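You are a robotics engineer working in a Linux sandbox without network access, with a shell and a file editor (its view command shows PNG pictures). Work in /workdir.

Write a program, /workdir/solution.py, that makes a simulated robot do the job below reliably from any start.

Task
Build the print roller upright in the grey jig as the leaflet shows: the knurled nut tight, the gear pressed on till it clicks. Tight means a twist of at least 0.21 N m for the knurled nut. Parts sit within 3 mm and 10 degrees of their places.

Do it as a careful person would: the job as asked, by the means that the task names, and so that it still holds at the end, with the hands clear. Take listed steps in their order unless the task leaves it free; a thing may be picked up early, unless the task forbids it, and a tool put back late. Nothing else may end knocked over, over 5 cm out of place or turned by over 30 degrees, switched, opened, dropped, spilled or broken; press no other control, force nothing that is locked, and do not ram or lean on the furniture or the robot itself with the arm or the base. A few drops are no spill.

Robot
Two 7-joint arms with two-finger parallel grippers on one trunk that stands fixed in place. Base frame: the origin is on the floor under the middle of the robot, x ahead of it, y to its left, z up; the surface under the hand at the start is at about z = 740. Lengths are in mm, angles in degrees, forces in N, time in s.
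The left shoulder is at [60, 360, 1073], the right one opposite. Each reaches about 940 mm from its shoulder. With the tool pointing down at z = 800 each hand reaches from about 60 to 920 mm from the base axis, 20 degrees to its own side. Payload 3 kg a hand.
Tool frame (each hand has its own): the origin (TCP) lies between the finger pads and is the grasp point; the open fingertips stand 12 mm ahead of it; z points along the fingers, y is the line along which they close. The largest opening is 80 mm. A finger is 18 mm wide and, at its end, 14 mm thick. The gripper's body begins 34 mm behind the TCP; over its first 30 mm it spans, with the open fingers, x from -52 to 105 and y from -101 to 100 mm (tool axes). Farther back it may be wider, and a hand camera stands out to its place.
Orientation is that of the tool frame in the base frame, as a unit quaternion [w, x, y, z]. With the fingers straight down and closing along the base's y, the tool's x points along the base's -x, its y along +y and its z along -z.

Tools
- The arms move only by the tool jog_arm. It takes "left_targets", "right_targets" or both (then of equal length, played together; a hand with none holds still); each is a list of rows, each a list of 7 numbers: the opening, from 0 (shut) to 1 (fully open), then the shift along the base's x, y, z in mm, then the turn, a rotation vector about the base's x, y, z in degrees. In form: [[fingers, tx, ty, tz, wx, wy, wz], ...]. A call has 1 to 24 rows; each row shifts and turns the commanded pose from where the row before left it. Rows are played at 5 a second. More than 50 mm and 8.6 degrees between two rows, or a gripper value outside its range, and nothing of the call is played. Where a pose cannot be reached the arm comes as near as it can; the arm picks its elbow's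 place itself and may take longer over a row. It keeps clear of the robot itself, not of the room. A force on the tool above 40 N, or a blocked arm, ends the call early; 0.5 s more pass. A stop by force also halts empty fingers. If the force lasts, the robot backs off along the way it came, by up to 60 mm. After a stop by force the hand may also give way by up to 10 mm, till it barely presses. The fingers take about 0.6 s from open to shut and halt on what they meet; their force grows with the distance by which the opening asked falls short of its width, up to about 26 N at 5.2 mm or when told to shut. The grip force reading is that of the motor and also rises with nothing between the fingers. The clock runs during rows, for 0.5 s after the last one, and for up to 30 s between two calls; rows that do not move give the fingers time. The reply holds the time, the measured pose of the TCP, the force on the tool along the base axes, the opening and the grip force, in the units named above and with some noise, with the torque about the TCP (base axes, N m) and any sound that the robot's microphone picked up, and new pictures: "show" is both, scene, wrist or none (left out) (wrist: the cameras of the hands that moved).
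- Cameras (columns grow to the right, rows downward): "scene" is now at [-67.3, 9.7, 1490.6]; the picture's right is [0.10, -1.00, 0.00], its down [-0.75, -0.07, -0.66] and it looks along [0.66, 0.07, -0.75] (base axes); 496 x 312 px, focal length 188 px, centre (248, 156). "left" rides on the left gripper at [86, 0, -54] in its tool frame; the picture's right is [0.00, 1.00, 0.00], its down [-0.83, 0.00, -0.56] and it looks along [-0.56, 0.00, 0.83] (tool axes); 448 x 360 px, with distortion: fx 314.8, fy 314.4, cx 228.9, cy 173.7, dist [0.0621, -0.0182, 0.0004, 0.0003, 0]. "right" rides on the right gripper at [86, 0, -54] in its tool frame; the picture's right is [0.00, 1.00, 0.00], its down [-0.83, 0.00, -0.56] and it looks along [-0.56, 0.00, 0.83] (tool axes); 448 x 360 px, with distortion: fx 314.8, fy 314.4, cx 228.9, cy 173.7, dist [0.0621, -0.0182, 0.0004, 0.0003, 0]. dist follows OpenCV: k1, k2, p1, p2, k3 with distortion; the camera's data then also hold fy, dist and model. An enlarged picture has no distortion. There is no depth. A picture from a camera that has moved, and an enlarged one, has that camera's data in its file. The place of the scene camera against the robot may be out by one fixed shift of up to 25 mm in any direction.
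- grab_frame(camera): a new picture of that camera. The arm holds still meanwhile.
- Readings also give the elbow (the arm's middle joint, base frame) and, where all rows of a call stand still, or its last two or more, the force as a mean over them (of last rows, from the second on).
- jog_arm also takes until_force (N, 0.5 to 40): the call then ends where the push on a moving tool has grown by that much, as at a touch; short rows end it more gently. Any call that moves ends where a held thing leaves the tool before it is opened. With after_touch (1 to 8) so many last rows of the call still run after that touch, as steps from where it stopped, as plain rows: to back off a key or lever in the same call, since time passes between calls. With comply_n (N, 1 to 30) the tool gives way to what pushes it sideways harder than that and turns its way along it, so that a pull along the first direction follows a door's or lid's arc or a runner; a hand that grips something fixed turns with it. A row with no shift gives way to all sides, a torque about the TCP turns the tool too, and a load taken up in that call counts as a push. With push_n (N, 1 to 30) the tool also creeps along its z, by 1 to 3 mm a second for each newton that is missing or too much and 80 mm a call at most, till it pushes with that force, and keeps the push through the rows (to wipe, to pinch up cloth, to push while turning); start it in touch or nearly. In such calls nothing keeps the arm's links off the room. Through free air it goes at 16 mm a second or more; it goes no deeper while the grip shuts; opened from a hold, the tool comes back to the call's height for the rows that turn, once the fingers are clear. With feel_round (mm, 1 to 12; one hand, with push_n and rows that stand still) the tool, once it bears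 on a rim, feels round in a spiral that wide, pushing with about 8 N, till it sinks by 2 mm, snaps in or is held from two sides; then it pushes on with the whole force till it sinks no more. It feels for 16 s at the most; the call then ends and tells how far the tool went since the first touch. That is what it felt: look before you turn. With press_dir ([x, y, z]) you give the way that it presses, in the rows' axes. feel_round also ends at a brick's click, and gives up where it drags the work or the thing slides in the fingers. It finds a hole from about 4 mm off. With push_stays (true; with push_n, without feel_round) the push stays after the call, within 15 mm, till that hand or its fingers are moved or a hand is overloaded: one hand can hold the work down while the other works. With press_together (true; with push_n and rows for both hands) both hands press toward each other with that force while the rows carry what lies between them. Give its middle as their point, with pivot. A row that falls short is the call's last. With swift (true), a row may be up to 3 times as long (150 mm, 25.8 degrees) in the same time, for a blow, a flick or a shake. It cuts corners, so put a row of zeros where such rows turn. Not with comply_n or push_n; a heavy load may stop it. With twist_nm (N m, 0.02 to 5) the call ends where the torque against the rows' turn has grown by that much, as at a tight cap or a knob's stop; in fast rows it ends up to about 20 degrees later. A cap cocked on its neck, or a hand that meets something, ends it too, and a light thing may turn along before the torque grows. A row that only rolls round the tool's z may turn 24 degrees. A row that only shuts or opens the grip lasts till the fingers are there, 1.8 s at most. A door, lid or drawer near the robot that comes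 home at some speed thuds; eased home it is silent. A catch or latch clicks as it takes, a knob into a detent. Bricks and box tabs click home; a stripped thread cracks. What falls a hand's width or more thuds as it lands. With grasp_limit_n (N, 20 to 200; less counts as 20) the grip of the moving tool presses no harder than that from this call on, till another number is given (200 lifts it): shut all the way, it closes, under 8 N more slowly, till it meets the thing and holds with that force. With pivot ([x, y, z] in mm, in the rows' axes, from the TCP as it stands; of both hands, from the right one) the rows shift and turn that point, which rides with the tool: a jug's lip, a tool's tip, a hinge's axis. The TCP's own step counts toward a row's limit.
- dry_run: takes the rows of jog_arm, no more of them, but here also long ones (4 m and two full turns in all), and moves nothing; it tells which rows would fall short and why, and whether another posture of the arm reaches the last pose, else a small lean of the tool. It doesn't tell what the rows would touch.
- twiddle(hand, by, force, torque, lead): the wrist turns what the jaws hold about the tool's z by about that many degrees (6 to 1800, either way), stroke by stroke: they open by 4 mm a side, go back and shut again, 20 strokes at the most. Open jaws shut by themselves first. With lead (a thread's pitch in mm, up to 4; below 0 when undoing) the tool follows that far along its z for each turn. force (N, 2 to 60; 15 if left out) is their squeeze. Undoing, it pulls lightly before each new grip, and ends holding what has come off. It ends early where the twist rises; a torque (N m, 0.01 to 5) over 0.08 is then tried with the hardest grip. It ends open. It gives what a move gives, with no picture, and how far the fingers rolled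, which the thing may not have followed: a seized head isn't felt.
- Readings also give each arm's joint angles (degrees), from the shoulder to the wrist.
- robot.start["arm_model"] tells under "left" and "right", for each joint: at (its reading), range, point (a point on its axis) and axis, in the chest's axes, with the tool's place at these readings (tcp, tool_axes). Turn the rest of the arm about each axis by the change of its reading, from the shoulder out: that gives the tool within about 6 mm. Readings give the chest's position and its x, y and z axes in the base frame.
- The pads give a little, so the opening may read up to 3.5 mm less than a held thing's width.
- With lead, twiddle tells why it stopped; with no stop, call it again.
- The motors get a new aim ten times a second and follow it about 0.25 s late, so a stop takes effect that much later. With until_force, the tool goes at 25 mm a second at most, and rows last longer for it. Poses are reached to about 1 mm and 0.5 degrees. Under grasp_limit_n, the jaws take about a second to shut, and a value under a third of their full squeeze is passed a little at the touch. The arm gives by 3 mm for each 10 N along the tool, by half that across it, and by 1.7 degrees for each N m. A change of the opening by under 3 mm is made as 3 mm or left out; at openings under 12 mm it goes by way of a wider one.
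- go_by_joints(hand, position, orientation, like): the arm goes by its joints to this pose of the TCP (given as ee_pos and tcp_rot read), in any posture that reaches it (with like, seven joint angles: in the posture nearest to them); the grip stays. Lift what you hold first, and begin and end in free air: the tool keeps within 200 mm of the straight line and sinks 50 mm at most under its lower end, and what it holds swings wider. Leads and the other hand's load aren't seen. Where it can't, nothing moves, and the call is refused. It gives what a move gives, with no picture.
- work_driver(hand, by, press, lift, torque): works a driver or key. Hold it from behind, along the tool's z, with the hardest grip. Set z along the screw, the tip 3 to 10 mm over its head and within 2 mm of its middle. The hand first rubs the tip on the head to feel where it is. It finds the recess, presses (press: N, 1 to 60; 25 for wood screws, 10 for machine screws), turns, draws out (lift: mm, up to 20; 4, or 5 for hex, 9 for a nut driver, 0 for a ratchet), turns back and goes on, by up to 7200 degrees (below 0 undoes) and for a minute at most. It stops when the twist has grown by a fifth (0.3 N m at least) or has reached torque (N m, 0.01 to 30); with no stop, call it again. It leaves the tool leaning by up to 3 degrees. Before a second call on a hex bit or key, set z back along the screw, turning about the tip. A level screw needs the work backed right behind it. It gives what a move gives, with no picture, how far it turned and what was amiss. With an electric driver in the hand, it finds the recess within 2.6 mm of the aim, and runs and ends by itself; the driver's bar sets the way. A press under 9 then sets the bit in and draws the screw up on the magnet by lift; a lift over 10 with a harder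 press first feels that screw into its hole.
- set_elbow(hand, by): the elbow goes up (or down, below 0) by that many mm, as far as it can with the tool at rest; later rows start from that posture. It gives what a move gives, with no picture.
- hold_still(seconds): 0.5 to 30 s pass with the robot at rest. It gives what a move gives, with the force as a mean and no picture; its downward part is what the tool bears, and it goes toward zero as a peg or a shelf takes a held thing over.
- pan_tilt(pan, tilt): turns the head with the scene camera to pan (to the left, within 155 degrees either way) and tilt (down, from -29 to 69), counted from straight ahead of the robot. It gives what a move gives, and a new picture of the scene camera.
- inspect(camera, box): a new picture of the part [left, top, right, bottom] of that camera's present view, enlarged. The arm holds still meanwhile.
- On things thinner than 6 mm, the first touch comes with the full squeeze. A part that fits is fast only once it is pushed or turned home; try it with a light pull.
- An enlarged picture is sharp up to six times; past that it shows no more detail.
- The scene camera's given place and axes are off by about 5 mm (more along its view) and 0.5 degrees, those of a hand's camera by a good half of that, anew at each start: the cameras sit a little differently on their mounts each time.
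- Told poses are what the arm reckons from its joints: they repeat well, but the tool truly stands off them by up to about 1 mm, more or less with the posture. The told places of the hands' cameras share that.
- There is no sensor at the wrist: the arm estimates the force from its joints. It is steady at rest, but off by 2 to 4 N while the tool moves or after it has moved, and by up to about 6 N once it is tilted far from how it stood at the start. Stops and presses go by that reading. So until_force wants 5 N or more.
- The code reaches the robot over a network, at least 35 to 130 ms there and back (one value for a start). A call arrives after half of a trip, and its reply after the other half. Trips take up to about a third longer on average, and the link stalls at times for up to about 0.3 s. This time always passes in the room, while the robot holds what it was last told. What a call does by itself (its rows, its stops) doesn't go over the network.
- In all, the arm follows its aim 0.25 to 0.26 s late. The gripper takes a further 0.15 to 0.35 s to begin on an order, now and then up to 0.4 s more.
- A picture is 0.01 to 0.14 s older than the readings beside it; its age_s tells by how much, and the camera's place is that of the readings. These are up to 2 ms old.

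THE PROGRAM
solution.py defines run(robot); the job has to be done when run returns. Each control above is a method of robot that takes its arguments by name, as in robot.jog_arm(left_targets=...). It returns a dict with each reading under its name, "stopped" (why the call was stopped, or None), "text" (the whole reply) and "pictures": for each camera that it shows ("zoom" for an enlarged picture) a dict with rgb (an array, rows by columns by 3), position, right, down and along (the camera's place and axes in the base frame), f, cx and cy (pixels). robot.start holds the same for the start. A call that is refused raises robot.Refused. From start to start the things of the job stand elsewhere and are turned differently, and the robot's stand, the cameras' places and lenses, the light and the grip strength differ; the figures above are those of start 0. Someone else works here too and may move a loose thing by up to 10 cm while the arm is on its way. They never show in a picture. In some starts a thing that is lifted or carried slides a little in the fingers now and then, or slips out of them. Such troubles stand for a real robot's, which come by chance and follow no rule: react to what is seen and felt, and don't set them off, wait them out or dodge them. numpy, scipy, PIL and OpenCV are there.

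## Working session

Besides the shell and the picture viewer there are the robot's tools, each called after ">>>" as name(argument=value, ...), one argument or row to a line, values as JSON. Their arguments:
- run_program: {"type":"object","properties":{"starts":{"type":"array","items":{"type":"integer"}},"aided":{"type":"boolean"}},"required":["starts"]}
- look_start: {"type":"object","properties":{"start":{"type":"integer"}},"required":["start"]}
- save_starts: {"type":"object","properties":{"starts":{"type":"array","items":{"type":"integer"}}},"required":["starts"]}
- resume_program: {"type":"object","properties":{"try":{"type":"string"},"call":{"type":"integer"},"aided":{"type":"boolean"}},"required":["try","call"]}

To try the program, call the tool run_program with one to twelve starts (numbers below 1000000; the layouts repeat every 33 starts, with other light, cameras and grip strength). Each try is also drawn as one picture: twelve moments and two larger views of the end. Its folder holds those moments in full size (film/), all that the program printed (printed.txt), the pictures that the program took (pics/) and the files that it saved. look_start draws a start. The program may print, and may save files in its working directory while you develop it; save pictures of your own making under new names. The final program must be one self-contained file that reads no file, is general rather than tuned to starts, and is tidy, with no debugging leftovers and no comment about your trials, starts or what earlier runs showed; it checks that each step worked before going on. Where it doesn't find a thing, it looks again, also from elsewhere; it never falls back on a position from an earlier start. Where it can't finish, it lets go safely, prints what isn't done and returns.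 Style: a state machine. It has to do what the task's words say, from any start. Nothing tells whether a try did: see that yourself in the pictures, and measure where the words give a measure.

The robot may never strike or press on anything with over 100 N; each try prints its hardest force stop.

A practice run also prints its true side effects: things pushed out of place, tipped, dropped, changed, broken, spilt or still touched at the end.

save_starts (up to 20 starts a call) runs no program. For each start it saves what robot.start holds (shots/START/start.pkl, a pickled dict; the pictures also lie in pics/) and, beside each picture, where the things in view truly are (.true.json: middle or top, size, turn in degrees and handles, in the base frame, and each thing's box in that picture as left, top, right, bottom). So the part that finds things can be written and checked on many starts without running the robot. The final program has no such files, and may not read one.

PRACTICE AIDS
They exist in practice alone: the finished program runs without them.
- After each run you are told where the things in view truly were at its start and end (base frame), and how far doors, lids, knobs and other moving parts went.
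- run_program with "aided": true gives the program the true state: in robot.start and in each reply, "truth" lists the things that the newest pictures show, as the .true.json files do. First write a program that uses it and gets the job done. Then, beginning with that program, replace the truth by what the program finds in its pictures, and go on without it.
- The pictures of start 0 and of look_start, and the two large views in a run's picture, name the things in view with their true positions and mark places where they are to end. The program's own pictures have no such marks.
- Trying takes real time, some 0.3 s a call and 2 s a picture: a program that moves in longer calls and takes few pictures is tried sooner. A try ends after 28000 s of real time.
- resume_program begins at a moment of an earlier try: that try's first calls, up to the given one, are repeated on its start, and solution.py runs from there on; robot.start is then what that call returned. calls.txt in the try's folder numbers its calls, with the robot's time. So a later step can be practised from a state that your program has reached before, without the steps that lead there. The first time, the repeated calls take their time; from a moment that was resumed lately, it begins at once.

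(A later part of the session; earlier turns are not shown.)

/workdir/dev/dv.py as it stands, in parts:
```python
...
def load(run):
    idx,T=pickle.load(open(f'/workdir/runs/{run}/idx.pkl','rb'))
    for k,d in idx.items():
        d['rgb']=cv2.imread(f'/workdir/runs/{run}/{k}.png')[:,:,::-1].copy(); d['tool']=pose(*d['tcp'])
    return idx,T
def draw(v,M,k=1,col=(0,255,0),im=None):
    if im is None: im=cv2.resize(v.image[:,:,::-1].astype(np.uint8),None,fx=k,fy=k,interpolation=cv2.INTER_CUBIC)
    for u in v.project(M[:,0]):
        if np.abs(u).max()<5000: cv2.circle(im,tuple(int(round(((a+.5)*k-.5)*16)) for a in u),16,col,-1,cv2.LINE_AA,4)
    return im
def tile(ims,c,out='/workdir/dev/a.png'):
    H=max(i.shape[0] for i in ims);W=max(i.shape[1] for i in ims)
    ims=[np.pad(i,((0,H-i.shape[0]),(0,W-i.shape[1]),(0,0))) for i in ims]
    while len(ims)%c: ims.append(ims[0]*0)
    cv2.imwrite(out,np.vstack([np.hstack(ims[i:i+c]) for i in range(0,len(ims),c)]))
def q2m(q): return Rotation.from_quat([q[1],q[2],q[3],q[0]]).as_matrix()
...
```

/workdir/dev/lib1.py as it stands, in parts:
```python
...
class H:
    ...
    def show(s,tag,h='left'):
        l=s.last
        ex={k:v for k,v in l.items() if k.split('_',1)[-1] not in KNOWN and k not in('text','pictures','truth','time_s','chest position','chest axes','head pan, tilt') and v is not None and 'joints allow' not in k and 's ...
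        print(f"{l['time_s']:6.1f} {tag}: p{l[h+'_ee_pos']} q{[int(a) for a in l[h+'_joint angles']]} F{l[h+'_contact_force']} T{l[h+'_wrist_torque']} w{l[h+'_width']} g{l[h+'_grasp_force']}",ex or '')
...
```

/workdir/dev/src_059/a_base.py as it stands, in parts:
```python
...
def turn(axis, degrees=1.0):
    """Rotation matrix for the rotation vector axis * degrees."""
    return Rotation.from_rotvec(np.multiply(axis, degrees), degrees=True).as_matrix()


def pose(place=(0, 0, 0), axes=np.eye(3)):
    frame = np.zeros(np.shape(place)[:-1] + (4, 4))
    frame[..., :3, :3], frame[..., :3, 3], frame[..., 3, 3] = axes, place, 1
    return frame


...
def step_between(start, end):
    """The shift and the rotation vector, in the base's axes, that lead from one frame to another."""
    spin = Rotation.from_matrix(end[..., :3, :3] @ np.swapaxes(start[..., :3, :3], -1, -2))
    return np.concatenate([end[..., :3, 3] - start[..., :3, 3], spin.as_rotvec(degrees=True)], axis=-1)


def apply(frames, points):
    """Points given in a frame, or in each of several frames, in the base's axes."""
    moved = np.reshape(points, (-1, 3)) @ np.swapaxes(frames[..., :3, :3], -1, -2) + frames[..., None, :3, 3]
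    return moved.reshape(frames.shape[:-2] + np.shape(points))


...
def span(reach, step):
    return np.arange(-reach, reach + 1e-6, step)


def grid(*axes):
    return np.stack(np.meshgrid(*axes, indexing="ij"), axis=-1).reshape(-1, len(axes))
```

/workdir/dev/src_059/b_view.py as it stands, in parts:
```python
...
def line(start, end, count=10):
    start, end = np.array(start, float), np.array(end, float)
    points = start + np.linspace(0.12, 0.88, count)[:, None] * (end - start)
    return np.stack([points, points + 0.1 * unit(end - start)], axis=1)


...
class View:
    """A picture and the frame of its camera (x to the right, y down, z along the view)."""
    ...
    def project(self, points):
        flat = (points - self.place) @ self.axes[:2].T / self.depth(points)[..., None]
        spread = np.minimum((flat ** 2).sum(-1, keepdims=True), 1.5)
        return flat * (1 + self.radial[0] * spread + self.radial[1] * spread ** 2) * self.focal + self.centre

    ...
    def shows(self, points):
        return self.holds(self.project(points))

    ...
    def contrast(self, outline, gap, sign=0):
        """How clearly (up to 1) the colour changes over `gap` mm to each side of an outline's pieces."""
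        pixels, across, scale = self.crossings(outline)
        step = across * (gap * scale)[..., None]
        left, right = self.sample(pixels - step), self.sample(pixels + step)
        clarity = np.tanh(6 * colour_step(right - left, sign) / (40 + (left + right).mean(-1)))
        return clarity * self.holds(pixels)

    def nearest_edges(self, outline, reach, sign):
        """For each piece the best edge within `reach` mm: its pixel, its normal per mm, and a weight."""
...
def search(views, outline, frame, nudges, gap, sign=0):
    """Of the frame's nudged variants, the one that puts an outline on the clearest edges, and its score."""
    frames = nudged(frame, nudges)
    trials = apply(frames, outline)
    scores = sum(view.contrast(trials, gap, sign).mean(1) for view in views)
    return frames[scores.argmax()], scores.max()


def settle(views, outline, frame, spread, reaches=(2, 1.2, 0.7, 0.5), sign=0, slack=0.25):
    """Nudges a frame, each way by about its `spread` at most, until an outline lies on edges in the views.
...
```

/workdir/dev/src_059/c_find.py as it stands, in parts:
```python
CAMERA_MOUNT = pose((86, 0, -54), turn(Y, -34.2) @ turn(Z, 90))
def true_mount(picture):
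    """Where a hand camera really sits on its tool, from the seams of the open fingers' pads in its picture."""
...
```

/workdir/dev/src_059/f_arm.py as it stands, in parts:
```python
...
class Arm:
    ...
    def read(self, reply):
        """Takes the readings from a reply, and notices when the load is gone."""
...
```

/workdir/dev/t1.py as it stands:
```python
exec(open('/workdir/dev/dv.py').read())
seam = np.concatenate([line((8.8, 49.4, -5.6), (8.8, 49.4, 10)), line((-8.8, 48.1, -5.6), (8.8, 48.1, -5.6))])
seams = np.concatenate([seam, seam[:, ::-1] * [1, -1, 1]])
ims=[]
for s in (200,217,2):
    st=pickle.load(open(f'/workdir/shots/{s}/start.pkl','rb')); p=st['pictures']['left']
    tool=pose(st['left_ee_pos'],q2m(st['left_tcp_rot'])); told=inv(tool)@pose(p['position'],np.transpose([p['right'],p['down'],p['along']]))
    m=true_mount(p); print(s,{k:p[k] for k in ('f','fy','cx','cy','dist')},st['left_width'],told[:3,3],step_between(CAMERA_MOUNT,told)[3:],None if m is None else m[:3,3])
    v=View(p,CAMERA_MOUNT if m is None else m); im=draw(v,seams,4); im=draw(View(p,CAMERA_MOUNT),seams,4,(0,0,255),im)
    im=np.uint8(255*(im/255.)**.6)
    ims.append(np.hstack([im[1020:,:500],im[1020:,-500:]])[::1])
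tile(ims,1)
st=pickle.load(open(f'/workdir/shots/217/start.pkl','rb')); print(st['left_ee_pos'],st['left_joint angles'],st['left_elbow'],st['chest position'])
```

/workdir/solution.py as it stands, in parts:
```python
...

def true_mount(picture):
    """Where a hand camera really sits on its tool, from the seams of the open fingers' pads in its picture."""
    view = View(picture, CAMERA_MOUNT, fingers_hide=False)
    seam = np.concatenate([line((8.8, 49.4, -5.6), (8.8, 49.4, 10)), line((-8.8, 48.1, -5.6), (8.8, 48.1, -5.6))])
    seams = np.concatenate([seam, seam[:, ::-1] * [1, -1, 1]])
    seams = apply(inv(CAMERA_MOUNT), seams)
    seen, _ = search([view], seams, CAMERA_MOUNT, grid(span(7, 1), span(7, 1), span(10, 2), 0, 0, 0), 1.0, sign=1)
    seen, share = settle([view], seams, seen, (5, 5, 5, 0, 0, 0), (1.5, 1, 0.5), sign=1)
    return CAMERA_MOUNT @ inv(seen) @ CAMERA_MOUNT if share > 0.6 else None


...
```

```bash
cd /workdir && cat > dev/t2.py <<'E'
exec(open('/workdir/dev/dv.py').read())
S=sorted(int(os.path.basename(d)) for d in glob.glob('/workdir/shots/*'))
res=[]
for s in S:
    st=pickle.load(open(f'/workdir/shots/{s}/start.pkl','rb'))
    for side in ('left','right'):
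        p=st['pictures'][side]
        tool=pose(st[side+'_ee_pos'],q2m(st[side+'_tcp_rot'])); told=inv(tool)@pose(p['position'],np.transpose([p['right'],p['down'],p['along']]))
        m=true_mount(p)
        res.append((s,side,told[:3,3]-CAMERA_MOUNT[:3,3],step_between(CAMERA_MOUNT,told)[3:],None if m is None else m[:3,3]-CAMERA_MOUNT[:3,3],p['f'],p['cx'],p['cy']))
        print(*res[-1])
E
python dev/t2.py > dev/t2.out; grep -c None dev/t2.out; grep None dev/t2.out | head -30; head -70 dev/t2.out
```

```text
0
0 left [0.8 1.2 0.8] [-0.    0.12  0.06] [ 4.32 -0.24 -3.58] 314.8 228.9 173.7
0 right [-0.31 -0.1  -0.37] [0.03 0.12 0.07] [ 3.34  3.01 -1.56] 314.8 228.9 173.7
1 left [-1.7  0.4  1.2] [-0.11  0.08  0.04] [-2.75  0.23  2.4 ] 314.8 228.9 173.7
1 right [ 0.81 -0.07  0.07] [-0.11  0.04  0.01] [-2.26 -0.54  2.23] 314.8 228.9 173.7
2 left [-1.   -1.13  1.23] [ 0.12 -0.05 -0.05] [ 4.74  2.45 -3.89] 314.8 228.9 173.7
2 right [0.7  0.33 0.1 ] [ 0.13 -0.09 -0.09] [ 0.99  1.54 -0.76] 314.8 228.9 173.7
3 left [-0.9  0.3  1. ] [-0.01 -0.    0.05] [ 0.49  2.39 -1.2 ] 314.8 228.9 173.7
3 right [ 0.7 -0.2 -0.2] [-0.    0.02  0.09] [-2.23  0.07  4.06] 314.8 228.9 173.7
4 left [-0.2 -1.4  0.5] [0.08 0.07 0.02] [-2.77 -3.55 -0.03] 314.8 228.9 173.7
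4 right [ 0.3  0.6 -0. ] [0.07 0.06 0.03] [-3.42 -0.87  4.49] 314.8 228.9 173.7
5 left [0.9 1.4 0.8] [ 0.07 -0.   -0.06] [ 4.05  1.86 -1.31] 314.8 228.9 173.7
5 right [ 0.3  -0.27 -0.1 ] [ 0.04 -0.01 -0.13] [-2.79  1.52 -1.97] 314.8 228.9 173.7
6 left [-1.21 -0.35  0.66] [-0.17  0.02 -0.02] [-0.21 -1.2   1.49] 314.8 228.9 173.7
6 right [ 0.8  0.5 -0.1] [-0.1  -0.05 -0.02] [ 0.96  1.87 -1.64] 314.8 228.9 173.7
7 left [ 2.2 -0.9  1.6] [ 0.06 -0.    0.02] [ 0.29 -1.18 -3.07] 314.8 228.9 173.7
7 right [0.7 0.3 1. ] [ 0.05 -0.01  0.06] [-2.92 -2.7  -2.4 ] 314.8 228.9 173.7
8 left [1.09 1.77 1.02] [0.   0.07 0.01] [ 1.3  -1.33 -1.43] 314.8 228.9 173.7
8 right [-0.   -0.66 -0.1 ] [ 0.    0.07 -0.05] [-0.21 -3.33  2.33] 314.8 228.9 173.7
9 left [ 1.4 -1.1  1.1] [-0.07 -0.01  0.03] [-0.74 -0.73 -1.38] 314.8 228.9 173.7
9 right [-0.09  0.3   0.07] [-0.06 -0.07  0.01] [ 0.56 -0.46 -1.56] 314.8 228.9 173.7
10 left [0.99 1.3  1.13] [-0.08  0.04  0.1 ] [-4.4  -0.19  0.83] 314.8 228.9 173.7
10 right [ 0.  -0.3  0. ] [-0.05  0.03  0.11] [ 3.08  1.73 -7.61] 314.8 228.9 173.7
11 left [-1.5 -1.3  1.2] [ 0.02 -0.11 -0.01] [-0.75 -0.93  2.51] 314.8 228.9 173.7
11 right [0.6 0.3 0.2] [ 0.07 -0.12 -0.02] [ 1.26 -0.39  2.44] 314.8 228.9 173.7
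12 left [ 1.49 -0.91  0.83] [-0.03  0.05 -0.03] [-1.6  -3.35  2.91] 314.8 228.9 173.7
12 right [-0.1   0.06 -0.  ] [-0.06  0.03  0.  ] [ 0.   -1.72  3.42] 314.8 228.9 173.7
13 left [ 1.2 -0.4  0.8] [ 0.1  -0.09 -0.06] [ 0.45 -0.83  4.19] 314.8 228.9 173.7
13 right [-0.09  0.26 -0.13] [ 0.07 -0.08  0.01] [-1.2   0.35  0.8 ] 314.8 228.9 173.7
14 left [1.3 0.6 1.1] [-0.07 -0.02 -0.03] [-0.03  1.91  3.79] 314.8 228.9 173.7
14 right [-0.4 -0.2  0. ] [-0.08 -0.04 -0.01] [-1.68  2.08 -0.66] 314.8 228.9 173.7
15 left [0.61 1.63 1.07] [ 0.11 -0.06  0.02] [-1.32 -1.07  3.04] 314.8 228.9 173.7
15 right [-0.4  -0.23 -0.1 ] [0.08 0.01 0.06] [-1.72  2.53  3.77] 314.8 228.9 173.7
16 left [-1.49 -0.03  1.07] [-0.01 -0.11  0.1 ] [ 2.59 -0.77  0.41] 314.8 228.9 173.7
16 right [ 0.9  0.1 -0.2] [-0.   -0.04  0.07] [-0.14 -0.55  2.53] 314.8 228.9 173.7
17 left [1.2  1.37 0.97] [ 0.06  0.03 -0.03] [ 3.76 -0.98 -3.43] 314.8 228.9 173.7
17 right [-0.2  -0.56  0.2 ] [ 0.09 -0.05 -0.14] [-3.79 -0.36  2.34] 314.8 228.9 173.7
18 left [-1.6  -0.84  1.  ] [-0.11  0.08  0.08] [-0.6  -0.02 -0.88] 314.8 228.9 173.7
18 right [0.7 0.2 0.1] [-0.03  0.1   0.02] [2.07 0.83 0.17] 314.8 228.9 173.7
19 left [-0.9  -0.97  1.2 ] [-0.02 -0.06  0.04] [ 3.91 -3.4   0.65] 314.8 228.9 173.7
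19 right [0.7 0.1 0.1] [-0.   -0.04  0.01] [-0.71  2.6   0.53] 314.8 228.9 173.7
20 left [-1.4  1.1  1.6] [ 0.03 -0.03  0.09] [-4.9  -2.71  4.99] 314.8 228.9 173.7
20 right [ 0.6  -0.13  0.1 ] [-0.02 -0.04  0.1 ] [ 2.06 -5.31 -0.44] 314.8 228.9 173.7
21 left [-1.1 -0.2  1. ] [-0.02 -0.03  0.03] [-2.22  0.23 -0.28] 314.8 228.9 173.7
21 right [ 0.79 -0.1   0.03] [-0.05  0.02 -0.02] [-4.95  3.41  3.94] 314.8 228.9 173.7
22 left [-0.9 -1.1  1.1] [ 0.    0.06 -0.02] [-3.1  -0.09  1.63] 314.8 228.9 173.7
22 right [0.2 0.2 0.2] [-0.02  0.11  0.  ] [ 2.57 -4.05  4.57] 314.8 228.9 173.7
23 left [-1.81 -0.8   1.23] [ 0.03 -0.05 -0.1 ] [-0.95  0.79  2.32] 314.8 228.9 173.7
23 right [ 0.9 -0.1 -0.1] [ 0.09 -0.05 -0.11] [1.35 1.24 1.  ] 314.8 228.9 173.7
24 left [-1.29  0.81  1.27] [ 0.08 -0.07  0.02] [-1.07 -0.4   0.41] 314.8 228.9 173.7
24 right [ 0.9 -0.4  0.1] [ 0.04 -0.03 -0.02] [-3.94 -0.06  3.14] 314.8 228.9 173.7
25 left [-1.5   0.74  1.6 ] [ 0.01 -0.07 -0.07] [ 2.52  0.35 -3.2 ] 314.8 228.9 173.7
25 right [ 0.7  -0.57  0.1 ] [-0.04 -0.03 -0.04] [-0.85  0.7   1.39] 314.8 228.9 173.7
26 left [ 0.71 -1.4   1.17] [ 0.   -0.13 -0.04] [-0.3   2.22 -0.22] 314.8 228.9 173.7
26 right [-0.1  0.6 -0.2] [ 0.   -0.12 -0.03] [-3.99 -0.7   1.27] 314.8 228.9 173.7
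27 left [ 1.71 -1.1   1.28] [ 0.03 -0.05  0.09] [-3.33 -1.18  0.88] 314.8 228.9 173.7
27 right [-0.6  0.5 -0.1] [0.02 0.01 0.1 ] [-0.75  0.58  2.46] 314.8 228.9 173.7
28 left [-1.5  -0.03  1.2 ] [-0.01  0.   -0.04] [-1.47  2.85  0.97] 314.8 228.9 173.7
28 right [1.01 0.2  0.27] [ 0.01 -0.07  0.03] [-2.67 -1.07  1.65] 314.8 228.9 173.7
29 left [-1.6  -0.44  1.2 ] [-0.16  0.05  0.03] [-1.84 -2.8  -1.99] 314.8 228.9 173.7
29 right [ 0.69  0.2  -0.27] [-0.03  0.04  0.06] [ 0.27 -2.2   0.63] 314.8 228.9 173.7
30 left [-1.  -1.1  1. ] [ 0.06  0.12 -0.11] [ 1.8  -2.34 -4.01] 314.8 228.9 173.7
30 right [ 0.49  0.61 -0.07] [ 0.1   0.11 -0.08] [ 1.11 -2.53 -1.14] 314.8 228.9 173.7
31 left [-1.6   0.16  1.1 ] [-0.01 -0.01  0.07] [ 5.15 -1.09 -3.25] 314.8 228.9 173.7
31 right [ 0.7 -0.1  0. ] [-0.01  0.03  0.08] [-0.76  0.19  2.52] 314.8 228.9 173.7
32 left [0.5 1.9 1.1] [-0.01  0.02  0.02] [ 2.04 -2.6  -3.56] 314.8 228.9 173.7
32 right [ 0.4 -0.5  0.1] [-0.04 -0.02  0.06] [ 2.13 -0.99 -0.16] 314.8 228.9 173.7
200 left [1.8 0.  0.8] [ 0.02  0.04 -0.1 ] [ 7.98  2.95 -3.57] 314.8 228.9 173.7
200 right [-0.2   0.27  0.2 ] [ 0.    0.06 -0.08] [-3.88 -1.18  1.79] 314.8 228.9 173.7
217 left [1.2 1.5 1.2] [ 0.04 -0.03 -0.02] [-3.96 -2.26 -0.  ] 314.8 228.9 173.7
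217 right [ 0.01 -0.49 -0.03] [ 0.15 -0.12 -0.01] [ 0.43 -0.61  0.04] 314.8 228.9 173.7
```

```bash
cd /workdir && python dev/t1.py
```

```text
200 {'f': 314.8, 'fy': 314.4, 'cx': 228.9, 'cy': 173.7, 'dist': array([ 0.06, -0.02,  0.  ,  0.  ,  0.  ])} 80.1 [ 87.8   0.  -53.2] [ 0.02  0.04 -0.1 ] [ 93.98   2.95 -57.57]
217 {'f': 314.8, 'fy': 314.4, 'cx': 228.9, 'cy': 173.7, 'dist': array([ 0.06, -0.02,  0.  ,  0.  ,  0.  ])} 80.0 [ 87.2   1.5 -52.8] [ 0.04 -0.03 -0.02] [ 82.04  -2.26 -54.  ]
2 {'f': 314.8, 'fy': 314.4, 'cx': 228.9, 'cy': 173.7, 'dist': array([ 0.06, -0.02,  0.  ,  0.  ,  0.  ])} 80.0 [ 85.    -1.13 -52.77] [ 0.12 -0.05 -0.05] [ 90.74   2.45 -57.89]
[405.1, 536.6, 992.5] [-29.4, -21.6, 2.3, 154.0, 1.1, 47.7, -27.9] [26.9, 338.1, 1397.0] [-0.0, -0.1, 1073.0]
```

View /workdir/dev/a.png

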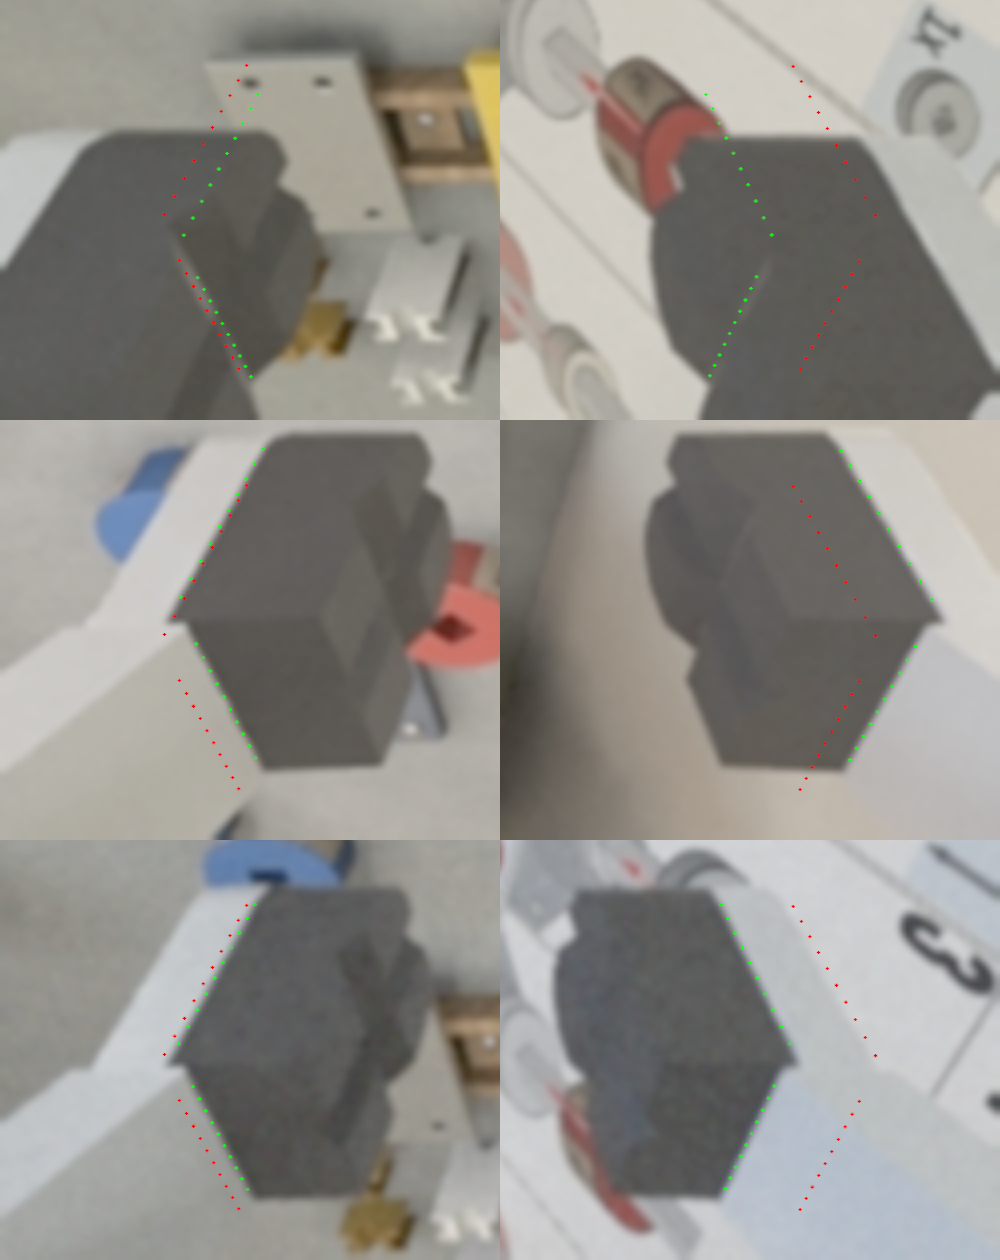

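```bash
cd /workdir && python - <<'E'
import re,numpy as np
np.set_printoptions(precision=2,suppress=True)
R=[]
for l in open('dev/t2.out'):
    g=re.findall(r'\[(.*?)\]',l); R.append((l.split()[:2],np.array(g[2].split(),float)))
A=np.array([r[1] for r in R]); print(A.mean(0),A.std(0),np.corrcoef(A.T))
for i in np.argsort(-np.linalg.norm(A,axis=1))[:25]: print(R[i])
E
```

```text
[ 0.14 -0.13  0.08] [2.43 1.8  3.11] [[ 1.   -0.02 -0.58]
 [-0.02  1.   -0.02]
 [-0.58 -0.02  1.  ]]
(['322', 'left'], array([-1.7 ,  1.75,  9.73]))
(['200', 'left'], array([ 7.98,  2.95, -3.57]))
(['337', 'right'], array([ 4.55, -3.12, -6.61]))
(['377', 'left'], array([ 5.99, -0.23, -6.05]))
(['343', 'right'], array([ 3.1 ,  1.4 , -7.69]))
(['10', 'right'], array([ 3.08,  1.73, -7.61]))
(['312', 'right'], array([ 4.86, -1.68, -6.34]))
(['340', 'left'], array([ 3.83,  0.12, -7.15]))
(['381', 'left'], array([-3.24,  1.32,  7.25]))
(['353', 'left'], array([ 4.61,  0.98, -6.45]))
(['318', 'right'], array([ 0.91, -3.38, -6.98]))
(['343', 'left'], array([ 3.3 ,  0.  , -6.96]))
(['20', 'left'], array([-4.9 , -2.71,  4.99]))
(['367', 'left'], array([ 6.82, -1.96, -2.17]))
(['332', 'right'], array([ 3.47, -2.19, -6.12]))
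(['315', 'right'], array([-4.12,  0.02,  6.1 ]))
(['361', 'left'], array([-0.99, -2.31,  6.9 ]))
(['21', 'right'], array([-4.95,  3.41,  3.94]))
(['338', 'right'], array([ 2.92,  0.84, -6.49]))
(['390', 'left'], array([-6.11, -2.62,  2.54]))
(['361', 'right'], array([-2.63,  1.14,  6.48]))
(['329', 'right'], array([ 1.42, -1.63,  6.68]))
(['314', 'right'], array([-1.82, -1.22,  6.52]))
(['22', 'right'], array([ 2.57, -4.05,  4.57]))
(['2', 'left'], array([ 4.74,  2.45, -3.89]))
```

```bash
cd /workdir && cat > dev/t3.py <<'E'
exec(open('/workdir/dev/dv.py').read())
S=sorted(int(os.path.basename(d)) for d in glob.glob('/workdir/shots/*'))
out=[]
for s in S[:70]:
    if s==200: continue
    st=pickle.load(open(f'/workdir/shots/{s}/start.pkl','rb'))
    for side in ('left','right'):
        p=st['pictures'][side]; m=true_mount(p); v=View(p,m,fingers_hide=False)
        top=line((8.8,48.5,12),(8.8,41.5,12)); top=np.concatenate([top,top[:,::-1]*[1,-1,1]])
        px,n,w=v.nearest_edges(top,1.5,1)
        d=((px-v.project(top[:,0]))*n).sum(1)
        out.append(d)
out=np.array(out); print(np.median(out,0)); print(out.std(0)); print(np.percentile(np.median(out,1),[0,5,25,50,75,95,100]))
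E
python dev/t3.py
```

```text
[-0.18 -0.17 -0.22 -0.19 -0.24 -0.18 -0.23 -0.23  0.04  0.01 -0.28 -0.32 -0.3  -0.3  -0.16 -0.31 -0.12 -0.32 -0.19 -0.16]
[0.94 0.95 0.89 0.93 0.91 0.93 0.9  0.93 0.93 0.91 0.97 1.03 1.01 0.96 0.98 0.95 0.96 0.95 0.94 0.97]
[-1.8  -1.45 -0.86 -0.18  0.06  0.44  1.29]
```

```bash
cd /workdir && cat > dev/t3.py <<'E'
exec(open('/workdir/dev/dv.py').read())
S=sorted(int(os.path.basename(d)) for d in glob.glob('/workdir/shots/*'))
seam = np.concatenate([line((8.8, 49.4, -5.6), (8.8, 49.4, 10)), line((-8.8, 48.1, -5.6), (8.8, 48.1, -5.6)),line((8.8,48.5,12),(8.8,41.5,12))])
seams = np.concatenate([seam, seam[:, ::-1] * [1, -1, 1]])
ims=[]
for s in S[:6]:
    st=pickle.load(open(f'/workdir/shots/{s}/start.pkl','rb'))
    p=st['pictures']['left']; m=true_mount(p); v=View(p,m,fingers_hide=False)
    im=draw(v,seams,4); im=np.uint8(255*(im/255.)**.6)
    ims.append(np.hstack([im[960:,100:500],im[960:,-400:]]))
tile(ims,2)
E
python dev/t3.py
```

```text
(no output)
```

View /workdir/dev/a.png

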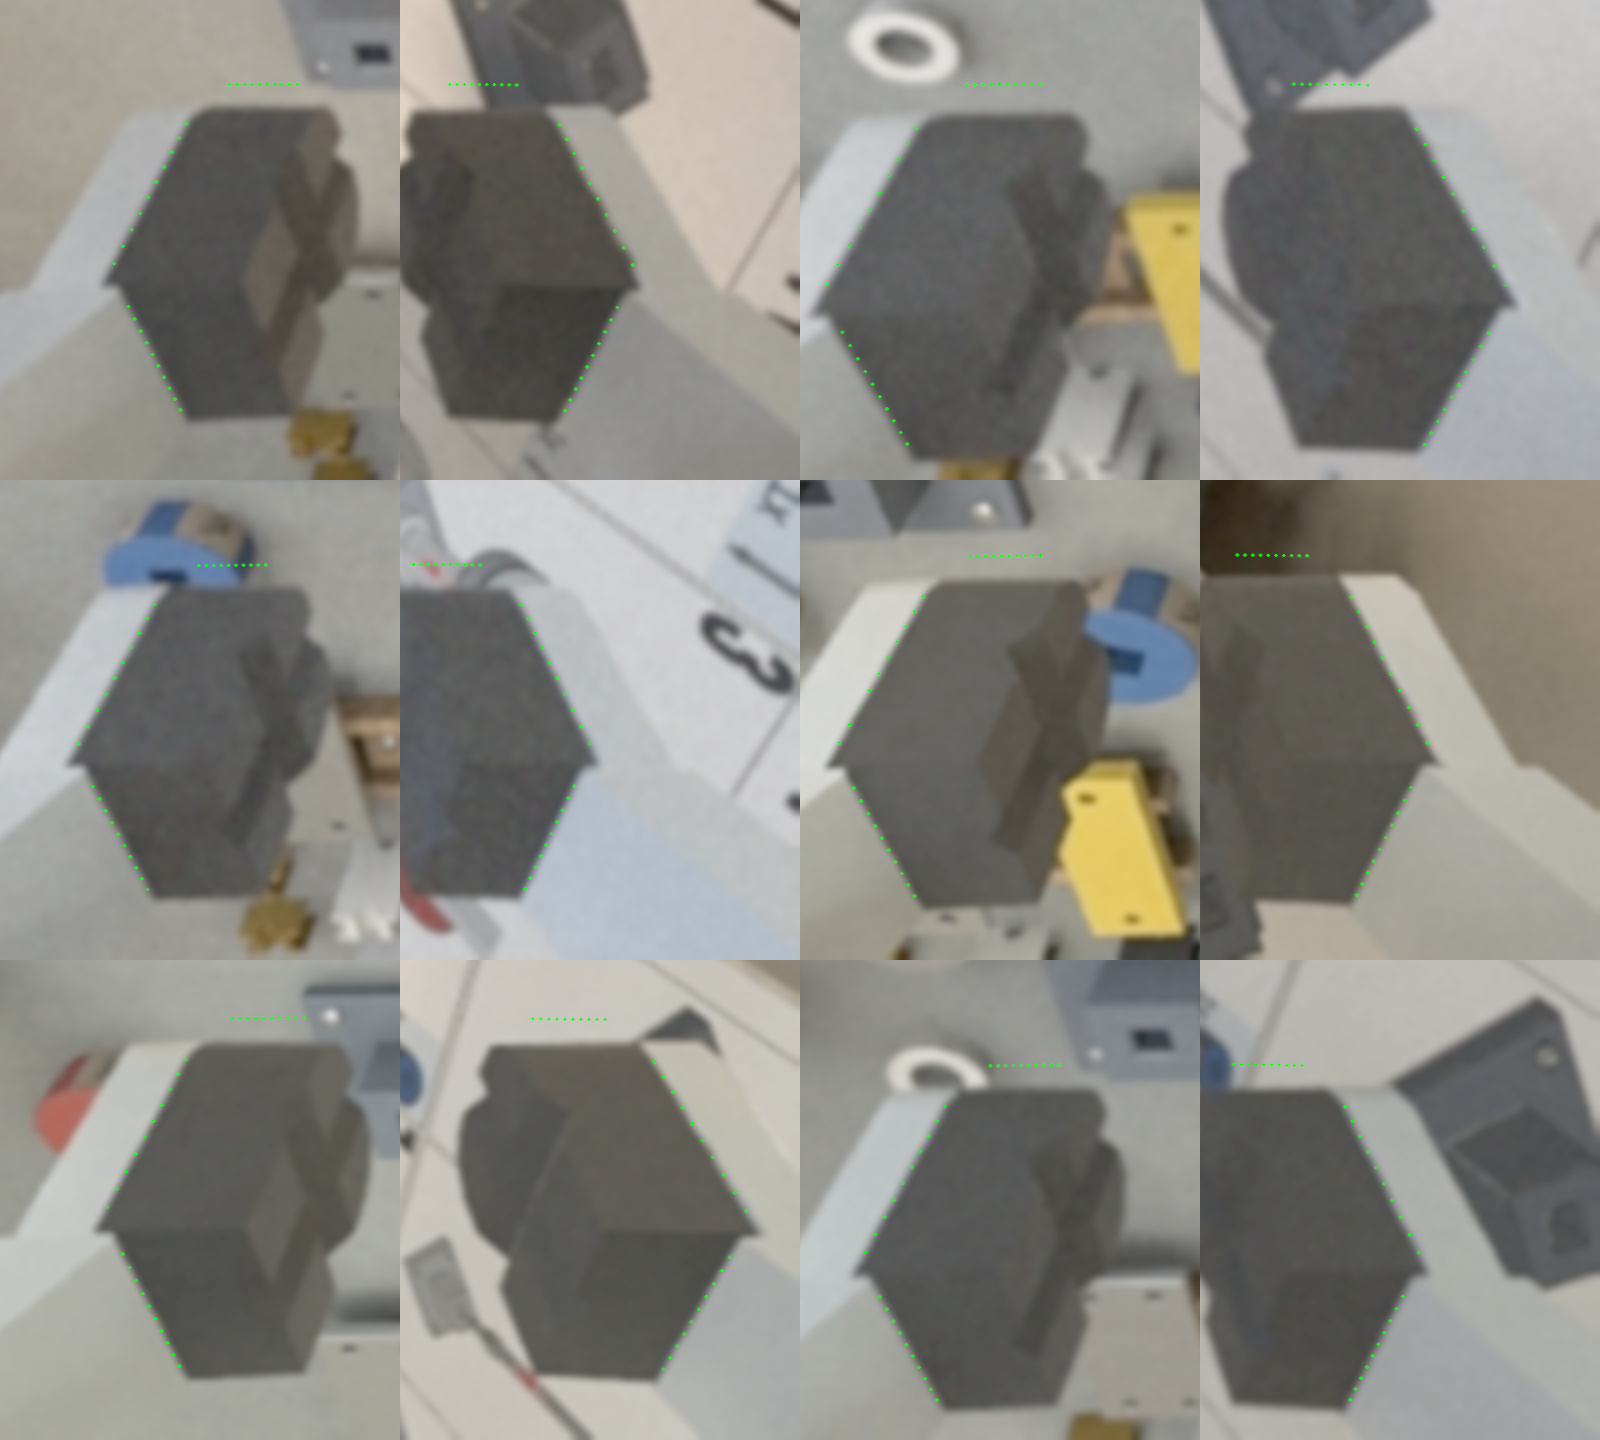

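```bash
cd /workdir && cat > dev/t3.py <<'E'
exec(open('/workdir/dev/dv.py').read())
S=sorted(int(os.path.basename(d)) for d in glob.glob('/workdir/shots/*'))
out=[];C=[]
for s in S[:70]:
    if s==200: continue
    st=pickle.load(open(f'/workdir/shots/{s}/start.pkl','rb'))
    for side in ('left','right'):
        p=st['pictures'][side]; m=true_mount(p); v=View(p,m,fingers_hide=False)
        top=line((8.8,49.4,9.6),(8.8,40,9.6)); top=np.concatenate([top,top[:,::-1]*[1,-1,1]])
        px,n,w=v.nearest_edges(top,1.5,1)
        d=((px-v.project(top[:,0]))*n).sum(1)
        out.append(d); C.append(v.contrast(top,1,1).mean())
out=np.array(out); print(np.median(out,0)); print(out.std(0)); print(np.percentile(np.median(out,1),[0,5,25,50,75,95,100])); print(np.percentile(C,[0,5,25,50,75,95,100]))
E
python dev/t3.py
```

```text
[0.04 0.11 0.12 0.11 0.09 0.08 0.06 0.04 0.03 0.   0.16 0.2  0.21 0.19 0.18 0.16 0.16 0.13 0.09 0.09]
[0.21 0.21 0.22 0.22 0.22 0.22 0.24 0.24 0.26 0.23 0.26 0.25 0.25 0.26 0.28 0.35 0.34 0.41 0.4  0.34]
[-0.28 -0.11  0.02  0.1   0.18  0.34  0.64]
[0.12 0.48 0.75 0.92 0.97 0.99 0.99]
```

```bash
cd /workdir && cp src/c_find.py dev/c_find_old.py && cat > src/c_find.py <<'E'


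CAMERA_MOUNT = pose((86, 0, -54), turn(Y, -34.2) @ turn(Z, 90))


def true_mount(picture):
    """Where a hand camera really sits on its tool, from the dark pads of the open fingers; None if they don't show."""
    view = View(picture, CAMERA_MOUNT, fingers_hide=False)
    pad = np.concatenate([line((-8.8, 48.1, -5.6), (8.8, 48.1, -5.6)), line((8.8, 49.4, -5.6), (8.8, 49.4, 10), 14),
                          line((8.8, 49.4, 9.7), (8.8, 40, 9.7), 6)])
    pads = apply(inv(CAMERA_MOUNT), np.concatenate([pad, pad[:, ::-1] * [1, -1, 1]]))
    seen, _ = search([view], pads, CAMERA_MOUNT, grid(span(10, 1), span(10, 1), span(18, 2), 0, 0, 0), 1.0, sign=1)
    seen, share = settle([view], pads, seen, (5, 5, 5, 0, 0, 0), (1.5, 1, 0.5), sign=1)
    clarity = view.contrast(apply(seen, pads), 1.0, sign=1).sum() / max(view.shows(apply(seen, pads[:, 0])).sum(), 1)
    return CAMERA_MOUNT @ inv(seen) @ CAMERA_MOUNT if share > 0.5 and clarity > 0.6 else None
E
cat > dev/t2.py <<'E'
exec(open('/workdir/dev/dv.py').read())
src=open('/workdir/src/c_find.py').read().replace('if share > 0.5 and clarity > 0.6 else None',', share, clarity').replace('def true_mount','def tm')
exec(src)
exec(open('/workdir/dev/c_find_old.py').read().replace('def true_mount','def old'))
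S=sorted(int(os.path.basename(d)) for d in glob.glob('/workdir/shots/*'))
res=[]
for s in S:
    st=pickle.load(open(f'/workdir/shots/{s}/start.pkl','rb'))
    for side in ('left','right'):
        p=st['pictures'][side]; t=time.process_time()
        m,sh,cl=tm(p); t=time.process_time()-t; o=old(p)
        res.append((s,side,(inv(CAMERA_MOUNT)@m)[:3,3],norm((m-o)[:3,3]),sh,cl,t))
for k,sg in ((3,-1),(4,1),(5,1)):
    for r in sorted(res,key=lambda r:sg*r[k])[:6]: print(r[0],r[1],r[2],np.array(r[3:]))
    print()
A=np.array([r[2] for r in res]); print(A.mean(0),A.std(0),A.min(0),A.max(0))
for k in range(3):
    L=sorted([r for r in res if r[1]=='left'],key=lambda r:r[2][k]); print([(r[0],r[2].round(1).tolist()) for r in L[:2]+L[-2:]])
E
python dev/t2.py
```

```text
200 left [ 2.72 -1.16 14.62] [22.32  0.91  0.99  0.2 ]
339 left [-0.85  1.06 -3.66] [0.97 0.73 0.96 0.19]
354 right [ 2.02  2.63 -3.89] [0.8  0.73 0.98 0.2 ]
302 left [-1.53 -0.13  2.32] [0.67 0.75 0.96 0.21]
304 left [-2.23 -0.02 -1.97] [0.66 0.73 0.98 0.2 ]
325 left [-0.31  0.7   0.26] [0.61 0.73 0.97 0.21]

9 left [-0.49  1.56 -0.32] [0.51 0.72 0.92 0.2 ]
415 right [-0.13 -0.66  1.85] [0.6  0.72 0.94 0.2 ]
304 left [-2.23 -0.02 -1.97] [0.66 0.73 0.98 0.2 ]
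321 left [-1.61 -2.59 -3.45] [0.5  0.73 0.98 0.21]
325 left [-0.31  0.7   0.26] [0.61 0.73 0.97 0.21]
339 left [-0.85  1.06 -3.66] [0.97 0.73 0.96 0.19]

3 left [ 2.39  0.27 -1.26] [0.   0.93 0.81 0.2 ]
363 left [0.17 2.16 0.89] [0.   0.9  0.84 0.19]
320 left [-0.51  3.22  2.56] [0.04 0.97 0.87 0.2 ]
393 right [ 0.57  1.83 -1.64] [0.06 0.97 0.87 0.2 ]
305 left [ 1.62 -1.8   1.86] [0.05 0.74 0.87 0.2 ]
338 left [ 2.47  1.54 -4.53] [0.13 0.9  0.87 0.19]

[-0.12 -0.13  0.09] [1.78 1.7  3.63] [-5.28 -4.69 -8.37] [ 5.72  3.73 14.62]
[(300, [-4.0, -1.6, -0.8]), (352, [-3.7, 2.9, -1.2]), (350, [4.0, -0.9, -2.0]), (323, [5.7, -0.2, 2.7])]
[(367, [-1.7, -4.2, -5.3]), (322, [1.8, -4.1, 9.0]), (217, [-2.3, 3.3, 2.2]), (390, [-2.6, 3.7, 5.5])]
[(377, [-0.2, -1.6, -8.4]), (340, [0.1, 0.8, -8.1]), (322, [1.8, -4.1, 9.0]), (200, [2.7, -1.2, 14.6])]
```

```bash
cd /workdir && sed -i 's/(5, 5, 5, 0, 0, 0), (1.5, 1, 0.5)/(5, 5, 5, 0, 0, 0.5), (1.5, 1, 0.5)/' src/c_find.py && sed -i 's/norm((m-o)\[:3,3\]),sh,cl,t))/norm((m-o)[:3,3]),sh,cl,step_between(np.eye(4),inv(CAMERA_MOUNT)@m)[5]))/' dev/t2.py && echo "r=np.array([r[6] for r in res]); print(r.mean(),r.std(),r.min(),r.max())" >> dev/t2.py && python dev/t2.py
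```

```text
200 left [ 2.43 -1.05 14.42] [22.15  1.    0.99 -0.26]
390 left [-2.    3.33  5.89] [0.77 1.   0.97 0.62]
339 left [-1.49  1.39 -4.09] [ 0.71  1.    0.99 -0.63]
354 right [ 2.56  2.91 -4.25] [0.61 1.   0.99 0.54]
305 left [ 1.08 -2.02  2.11] [ 0.59  0.97  0.9  -0.53]
11 right [ 0.03 -2.2   1.06] [0.53 1.   0.97 0.41]

9 right [-0.39  0.39 -1.6 ] [0.06 0.92 0.89 0.1 ]
338 left [ 2.25  1.41 -4.44] [ 0.16  0.92  0.88 -0.26]
3 left [ 2.39  0.27 -1.26] [0.   0.93 0.81 0.  ]
347 right [-0.43  3.33  2.27] [0.08 0.93 0.97 0.13]
16 right [-0.59 -1.28  2.18] [ 0.05  0.95  0.89 -0.06]
24 left [-0.29  0.64  0.94] [0.11 0.95 0.9  0.17]

3 left [ 2.39  0.27 -1.26] [0.   0.93 0.81 0.  ]
363 left [0.13 2.14 0.88] [ 0.04  0.95  0.84 -0.06]
393 right [ 0.45  1.86 -1.65] [ 0.11  0.97  0.86 -0.16]
320 left [-0.48  3.23  2.56] [0.04 0.95 0.87 0.04]
358 left [0.62 0.01 2.  ] [ 0.02  0.95  0.87 -0.03]
376 left [ 0.55 -1.98  3.96] [0.36 1.   0.87 0.27]

[-0.15 -0.12  0.08] [1.79 1.7  3.62] [-5.46 -4.67 -8.36] [ 5.45  3.73 14.42]
[(300, [-4.0, -1.6, -0.8]), (352, [-3.7, 2.9, -1.2]), (350, [4.0, -0.9, -2.0]), (323, [5.5, -0.2, 2.8])]
[(367, [-2.1, -4.1, -5.4]), (322, [1.4, -4.0, 8.9]), (217, [-2.2, 3.3, 2.2]), (390, [-2.0, 3.3, 5.9])]
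[(377, [-0.2, -1.6, -8.4]), (340, [0.1, 0.8, -8.1]), (322, [1.4, -4.0, 8.9]), (200, [2.4, -1.1, 14.4])]
-0.028052331338110793 0.19987897850605416 -0.625528404001391 0.6153623919671346
```

```bash
cd /workdir && sed -i 's/if share > 0.5 and clarity > 0.6/if min(share, clarity) > 0.65/' src/c_find.py && cat dev/off.py dev/sub.py && python - <<'E'
import pickle,glob,numpy as np
np.set_printoptions(precision=0,suppress=True,linewidth=200)
A=[]
for d in glob.glob('/workdir/shots/*'):
    st=pickle.load(open(d+'/start.pkl','rb')); A.append([int(d.split('/')[-1])]+st['left_ee_pos']+st['right_ee_pos']+list(100*np.array(st['left_tcp_rot']+st['right_tcp_rot']))+st['chest position'])
A=np.array(A); print(A.min(0),A.max(0),sep='\n'); print(A[np.argsort(-A[:,2])[:6],:7]); d=np.linalg.norm(A[:,1:3]-A[:,4:6],axis=1); print(A[np.argsort(d)[:6],:7],np.sort(d)[:6])
E
```

```text
# offline planner check on all layouts with a fake robot
from dv import *
NM={'bearer':DISC,'red print':RED,'blue print':BLUE,'white sp':SPACER,'knurled':NUT,'black dr':GEAR,'square sp':SPINDLE}
def layout(s):
    th={}
    for c in ['scene','left','right']:
        for t in json.load(open(f'/workdir/shots/{s}/pics/000_{c}.true.json'))['things']: th[(t['name'],tuple(t['centre']))]=t
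    return list(th.values())
class R: 
    class Refused(Exception): pass
def setup(s):
    r=R(); r.start=pickle.load(open(f'/workdir/shots/{s}/start.pkl','rb')); j=Job(r); b=j.bench
    for t in layout(s):
        c=np.array(t['centre'])
        for n,k in NM.items():
            if t['name'].startswith(n): b.things.append(Thing(k,pose((*c[:2],TABLE+k.height),turn(Z,t['yaw']))))
        if t['name']=='leaflet': b.leaflet=nudged(pose(c,turn(Z,t['yaw'])),(0,-95,-133,0,0,0))
    b.cradle=b.of_kind(SPINDLE)[0].frame; b.jig=shifted(b.cradle,(2,-135,1))
    if b.leaflet is None: b.leaflet=shifted(b.cradle,(0,45,-29))
    for a in(j.left,j.right): a.tool=a.rest; a.posture=a.chain.postures(a.rest[None])[0]
    j.arm=j.left
    return j
def travel(self,goal,solids):
    G[:]=[self,goal,solids]; t0=time.time(); r=self.route(goal,solids); self.posture=r[-1]; self.tool=goal; LOG.append((len(r),time.time()-t0))
Arm.travel=travel; LOG=[]; G=[]
if __name__=='__main__':
  for s in map(int,sys.argv[1:]) if sys.argv[1:] else range(33):
    j=setup(s); b=j.bench; out=[]; t0=time.time(); LOG.clear()
    try:
        sides=(90,-90,0); tools = np.array([b.jig @ pose(45 * Z, lean(toward, SLANT)) @ pose(-30 * Z) for toward in sides])
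        b.toward = sides[np.argmax(j.left.rate(tools, OPEN, b.solids(), lift=130) - [0, 0.3, 3])]; out.append(f'side{b.toward}')
        for h in(110,30,110): j.go(j.left,j.over_jig(h))
        while b.built<12 and len(out)<30:
            p=next((p for p in j.plans() if p.mark>-np.inf),None)
            if p is None: raise Trouble(f'no plan {BUILD[b.built].name} {[t.place for t in b.of_kind(BUILD[b.built])]}')
            a=p.arm; k=p.thing.kind; j.go(a,shifted(p.tool,Z*HOVER)); q=a.chain.solve(p.tool[None],a.posture[None])[0]
            room=gaps(b.solids([p.thing]),padded(p.tool,hand_points(p.opening))).min()
            if p.purpose=='slide':
                th=p.thing; pull=best_pull(th,p.tool,p.opening,b.solids([th])); out.append(f'{b.built}:SLIDE {k.name[:3]}{th.place[:2]} o{p.opening} az{heading(p.tool[:,0]):.0f} m{p.mark:.0f} j4={q[3]:.0f} {pull}'); th.frame=shifted(th.frame,pull); continue
            b.things.remove(p.thing); f=inv(p.tool)@squared(p.thing,p.tool).frame; a.load=Thing(k,nudged(f,(0,0,0,-np.degrees(np.arcsin(f[1,2])),0,0))); assert abs(a.load.frame[1,2])<0.1,a.load.frame
            d=f"[az{heading(p.tool[:,0]):.0f} l{np.degrees(np.arcsin(p.tool[2,0])):.0f} r{np.degrees(np.arcsin(-p.tool[2,1])):.0f} gap{room:.0f} j4={q[3]:.0f} m{p.mark:.0f}]"
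            if p.purpose=='mount':
                seat=b.seat(b.built); free=20 if k is SPINDLE else 930+k.height-seat[2,3]
                j.go(a,shifted(seat,Z*(free+25))@inv(a.load.frame)); a.load=None; b.built+=1
                if k is SPINDLE:
                    out.append(f'spindle m{p.mark:.0f}'); a.tool=a.tool@pose((20,0,-50)); a.posture=a.chain.solve(a.tool[None],a.posture[None])[0]
                elif room<3 or q[3]<45: out.append('!'+k.name[:3]+d)
                j.go(a,j.over_jig(TIP+35,20))
            else:
                t=j.free_place(); j.go(a,shifted(t,Z*HOVER)); b.things.append(Thing(k,t@a.load.frame)); a.load=None
                out.append(f"{b.built}:{a.side[0]}-{k.name[:3]}{p.thing.place[:2].astype(int)}"+d)
        j.withdraw()
    except Trouble as e: out.append(f'FAIL@{b.built} {e} {G[0].tool[:3,3]} {G[0].posture} -> {G[1][:3,3]} {G[1][:3,0]} {G[1][:3,2]}'); pickle.dump((G[0].posture,G[0].tool,G[1],G[2]),open(f'/tmp/fail{s}.pkl','wb'))
    print(s,f'{time.time()-t0:.0f}s',f'{max([0]+[l[1] for l in LOG]):.1f}',' '.join(out),flush=True)
def sub(f,a,b):
    s=open(f).read(); assert s.count(a)==1,(f,a,s.count(a)); open(f,'w').write(s.replace(a,b))
[   0.  314.  259.  989.  406. -166.  986.   -0.   -0.  100.   -0.   -0.   -0.  100.   -0.   -0.   -0. 1073.]
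[ 453.  580.  537. 1096.  681.   62. 1096.    0.    0.  100.    0.    0.    0.  100.    0.    0.    0. 1073.]
[[ 217.  405.  537.  992.  525.   36. 1055.]
 [ 379.  372.  507. 1080.  521.    2. 1060.]
 [  16.  410.  502. 1061.  535.   30. 1018.]
 [ 382.  449.  494.  994.  528.  -36. 1020.]
 [ 336.  457.  492. 1009.  550.   11. 1003.]
 [ 357.  478.  480. 1037.  481.  -58. 1014.]]
[[ 415.  405.  379. 1095.  481.   62.  993.]
 [ 380.  427.  330. 1012.  485.    3.  998.]
 [ 325.  425.  331. 1017.  540.    9. 1088.]
 [ 391.  418.  328. 1017.  532.    4. 1035.]
 [  19.  417.  383. 1076.  483.   45. 1025.]
 [ 304.  444.  287. 1057.  406.  -62. 1094.]] [325. 332. 342. 344. 344. 351.]
```

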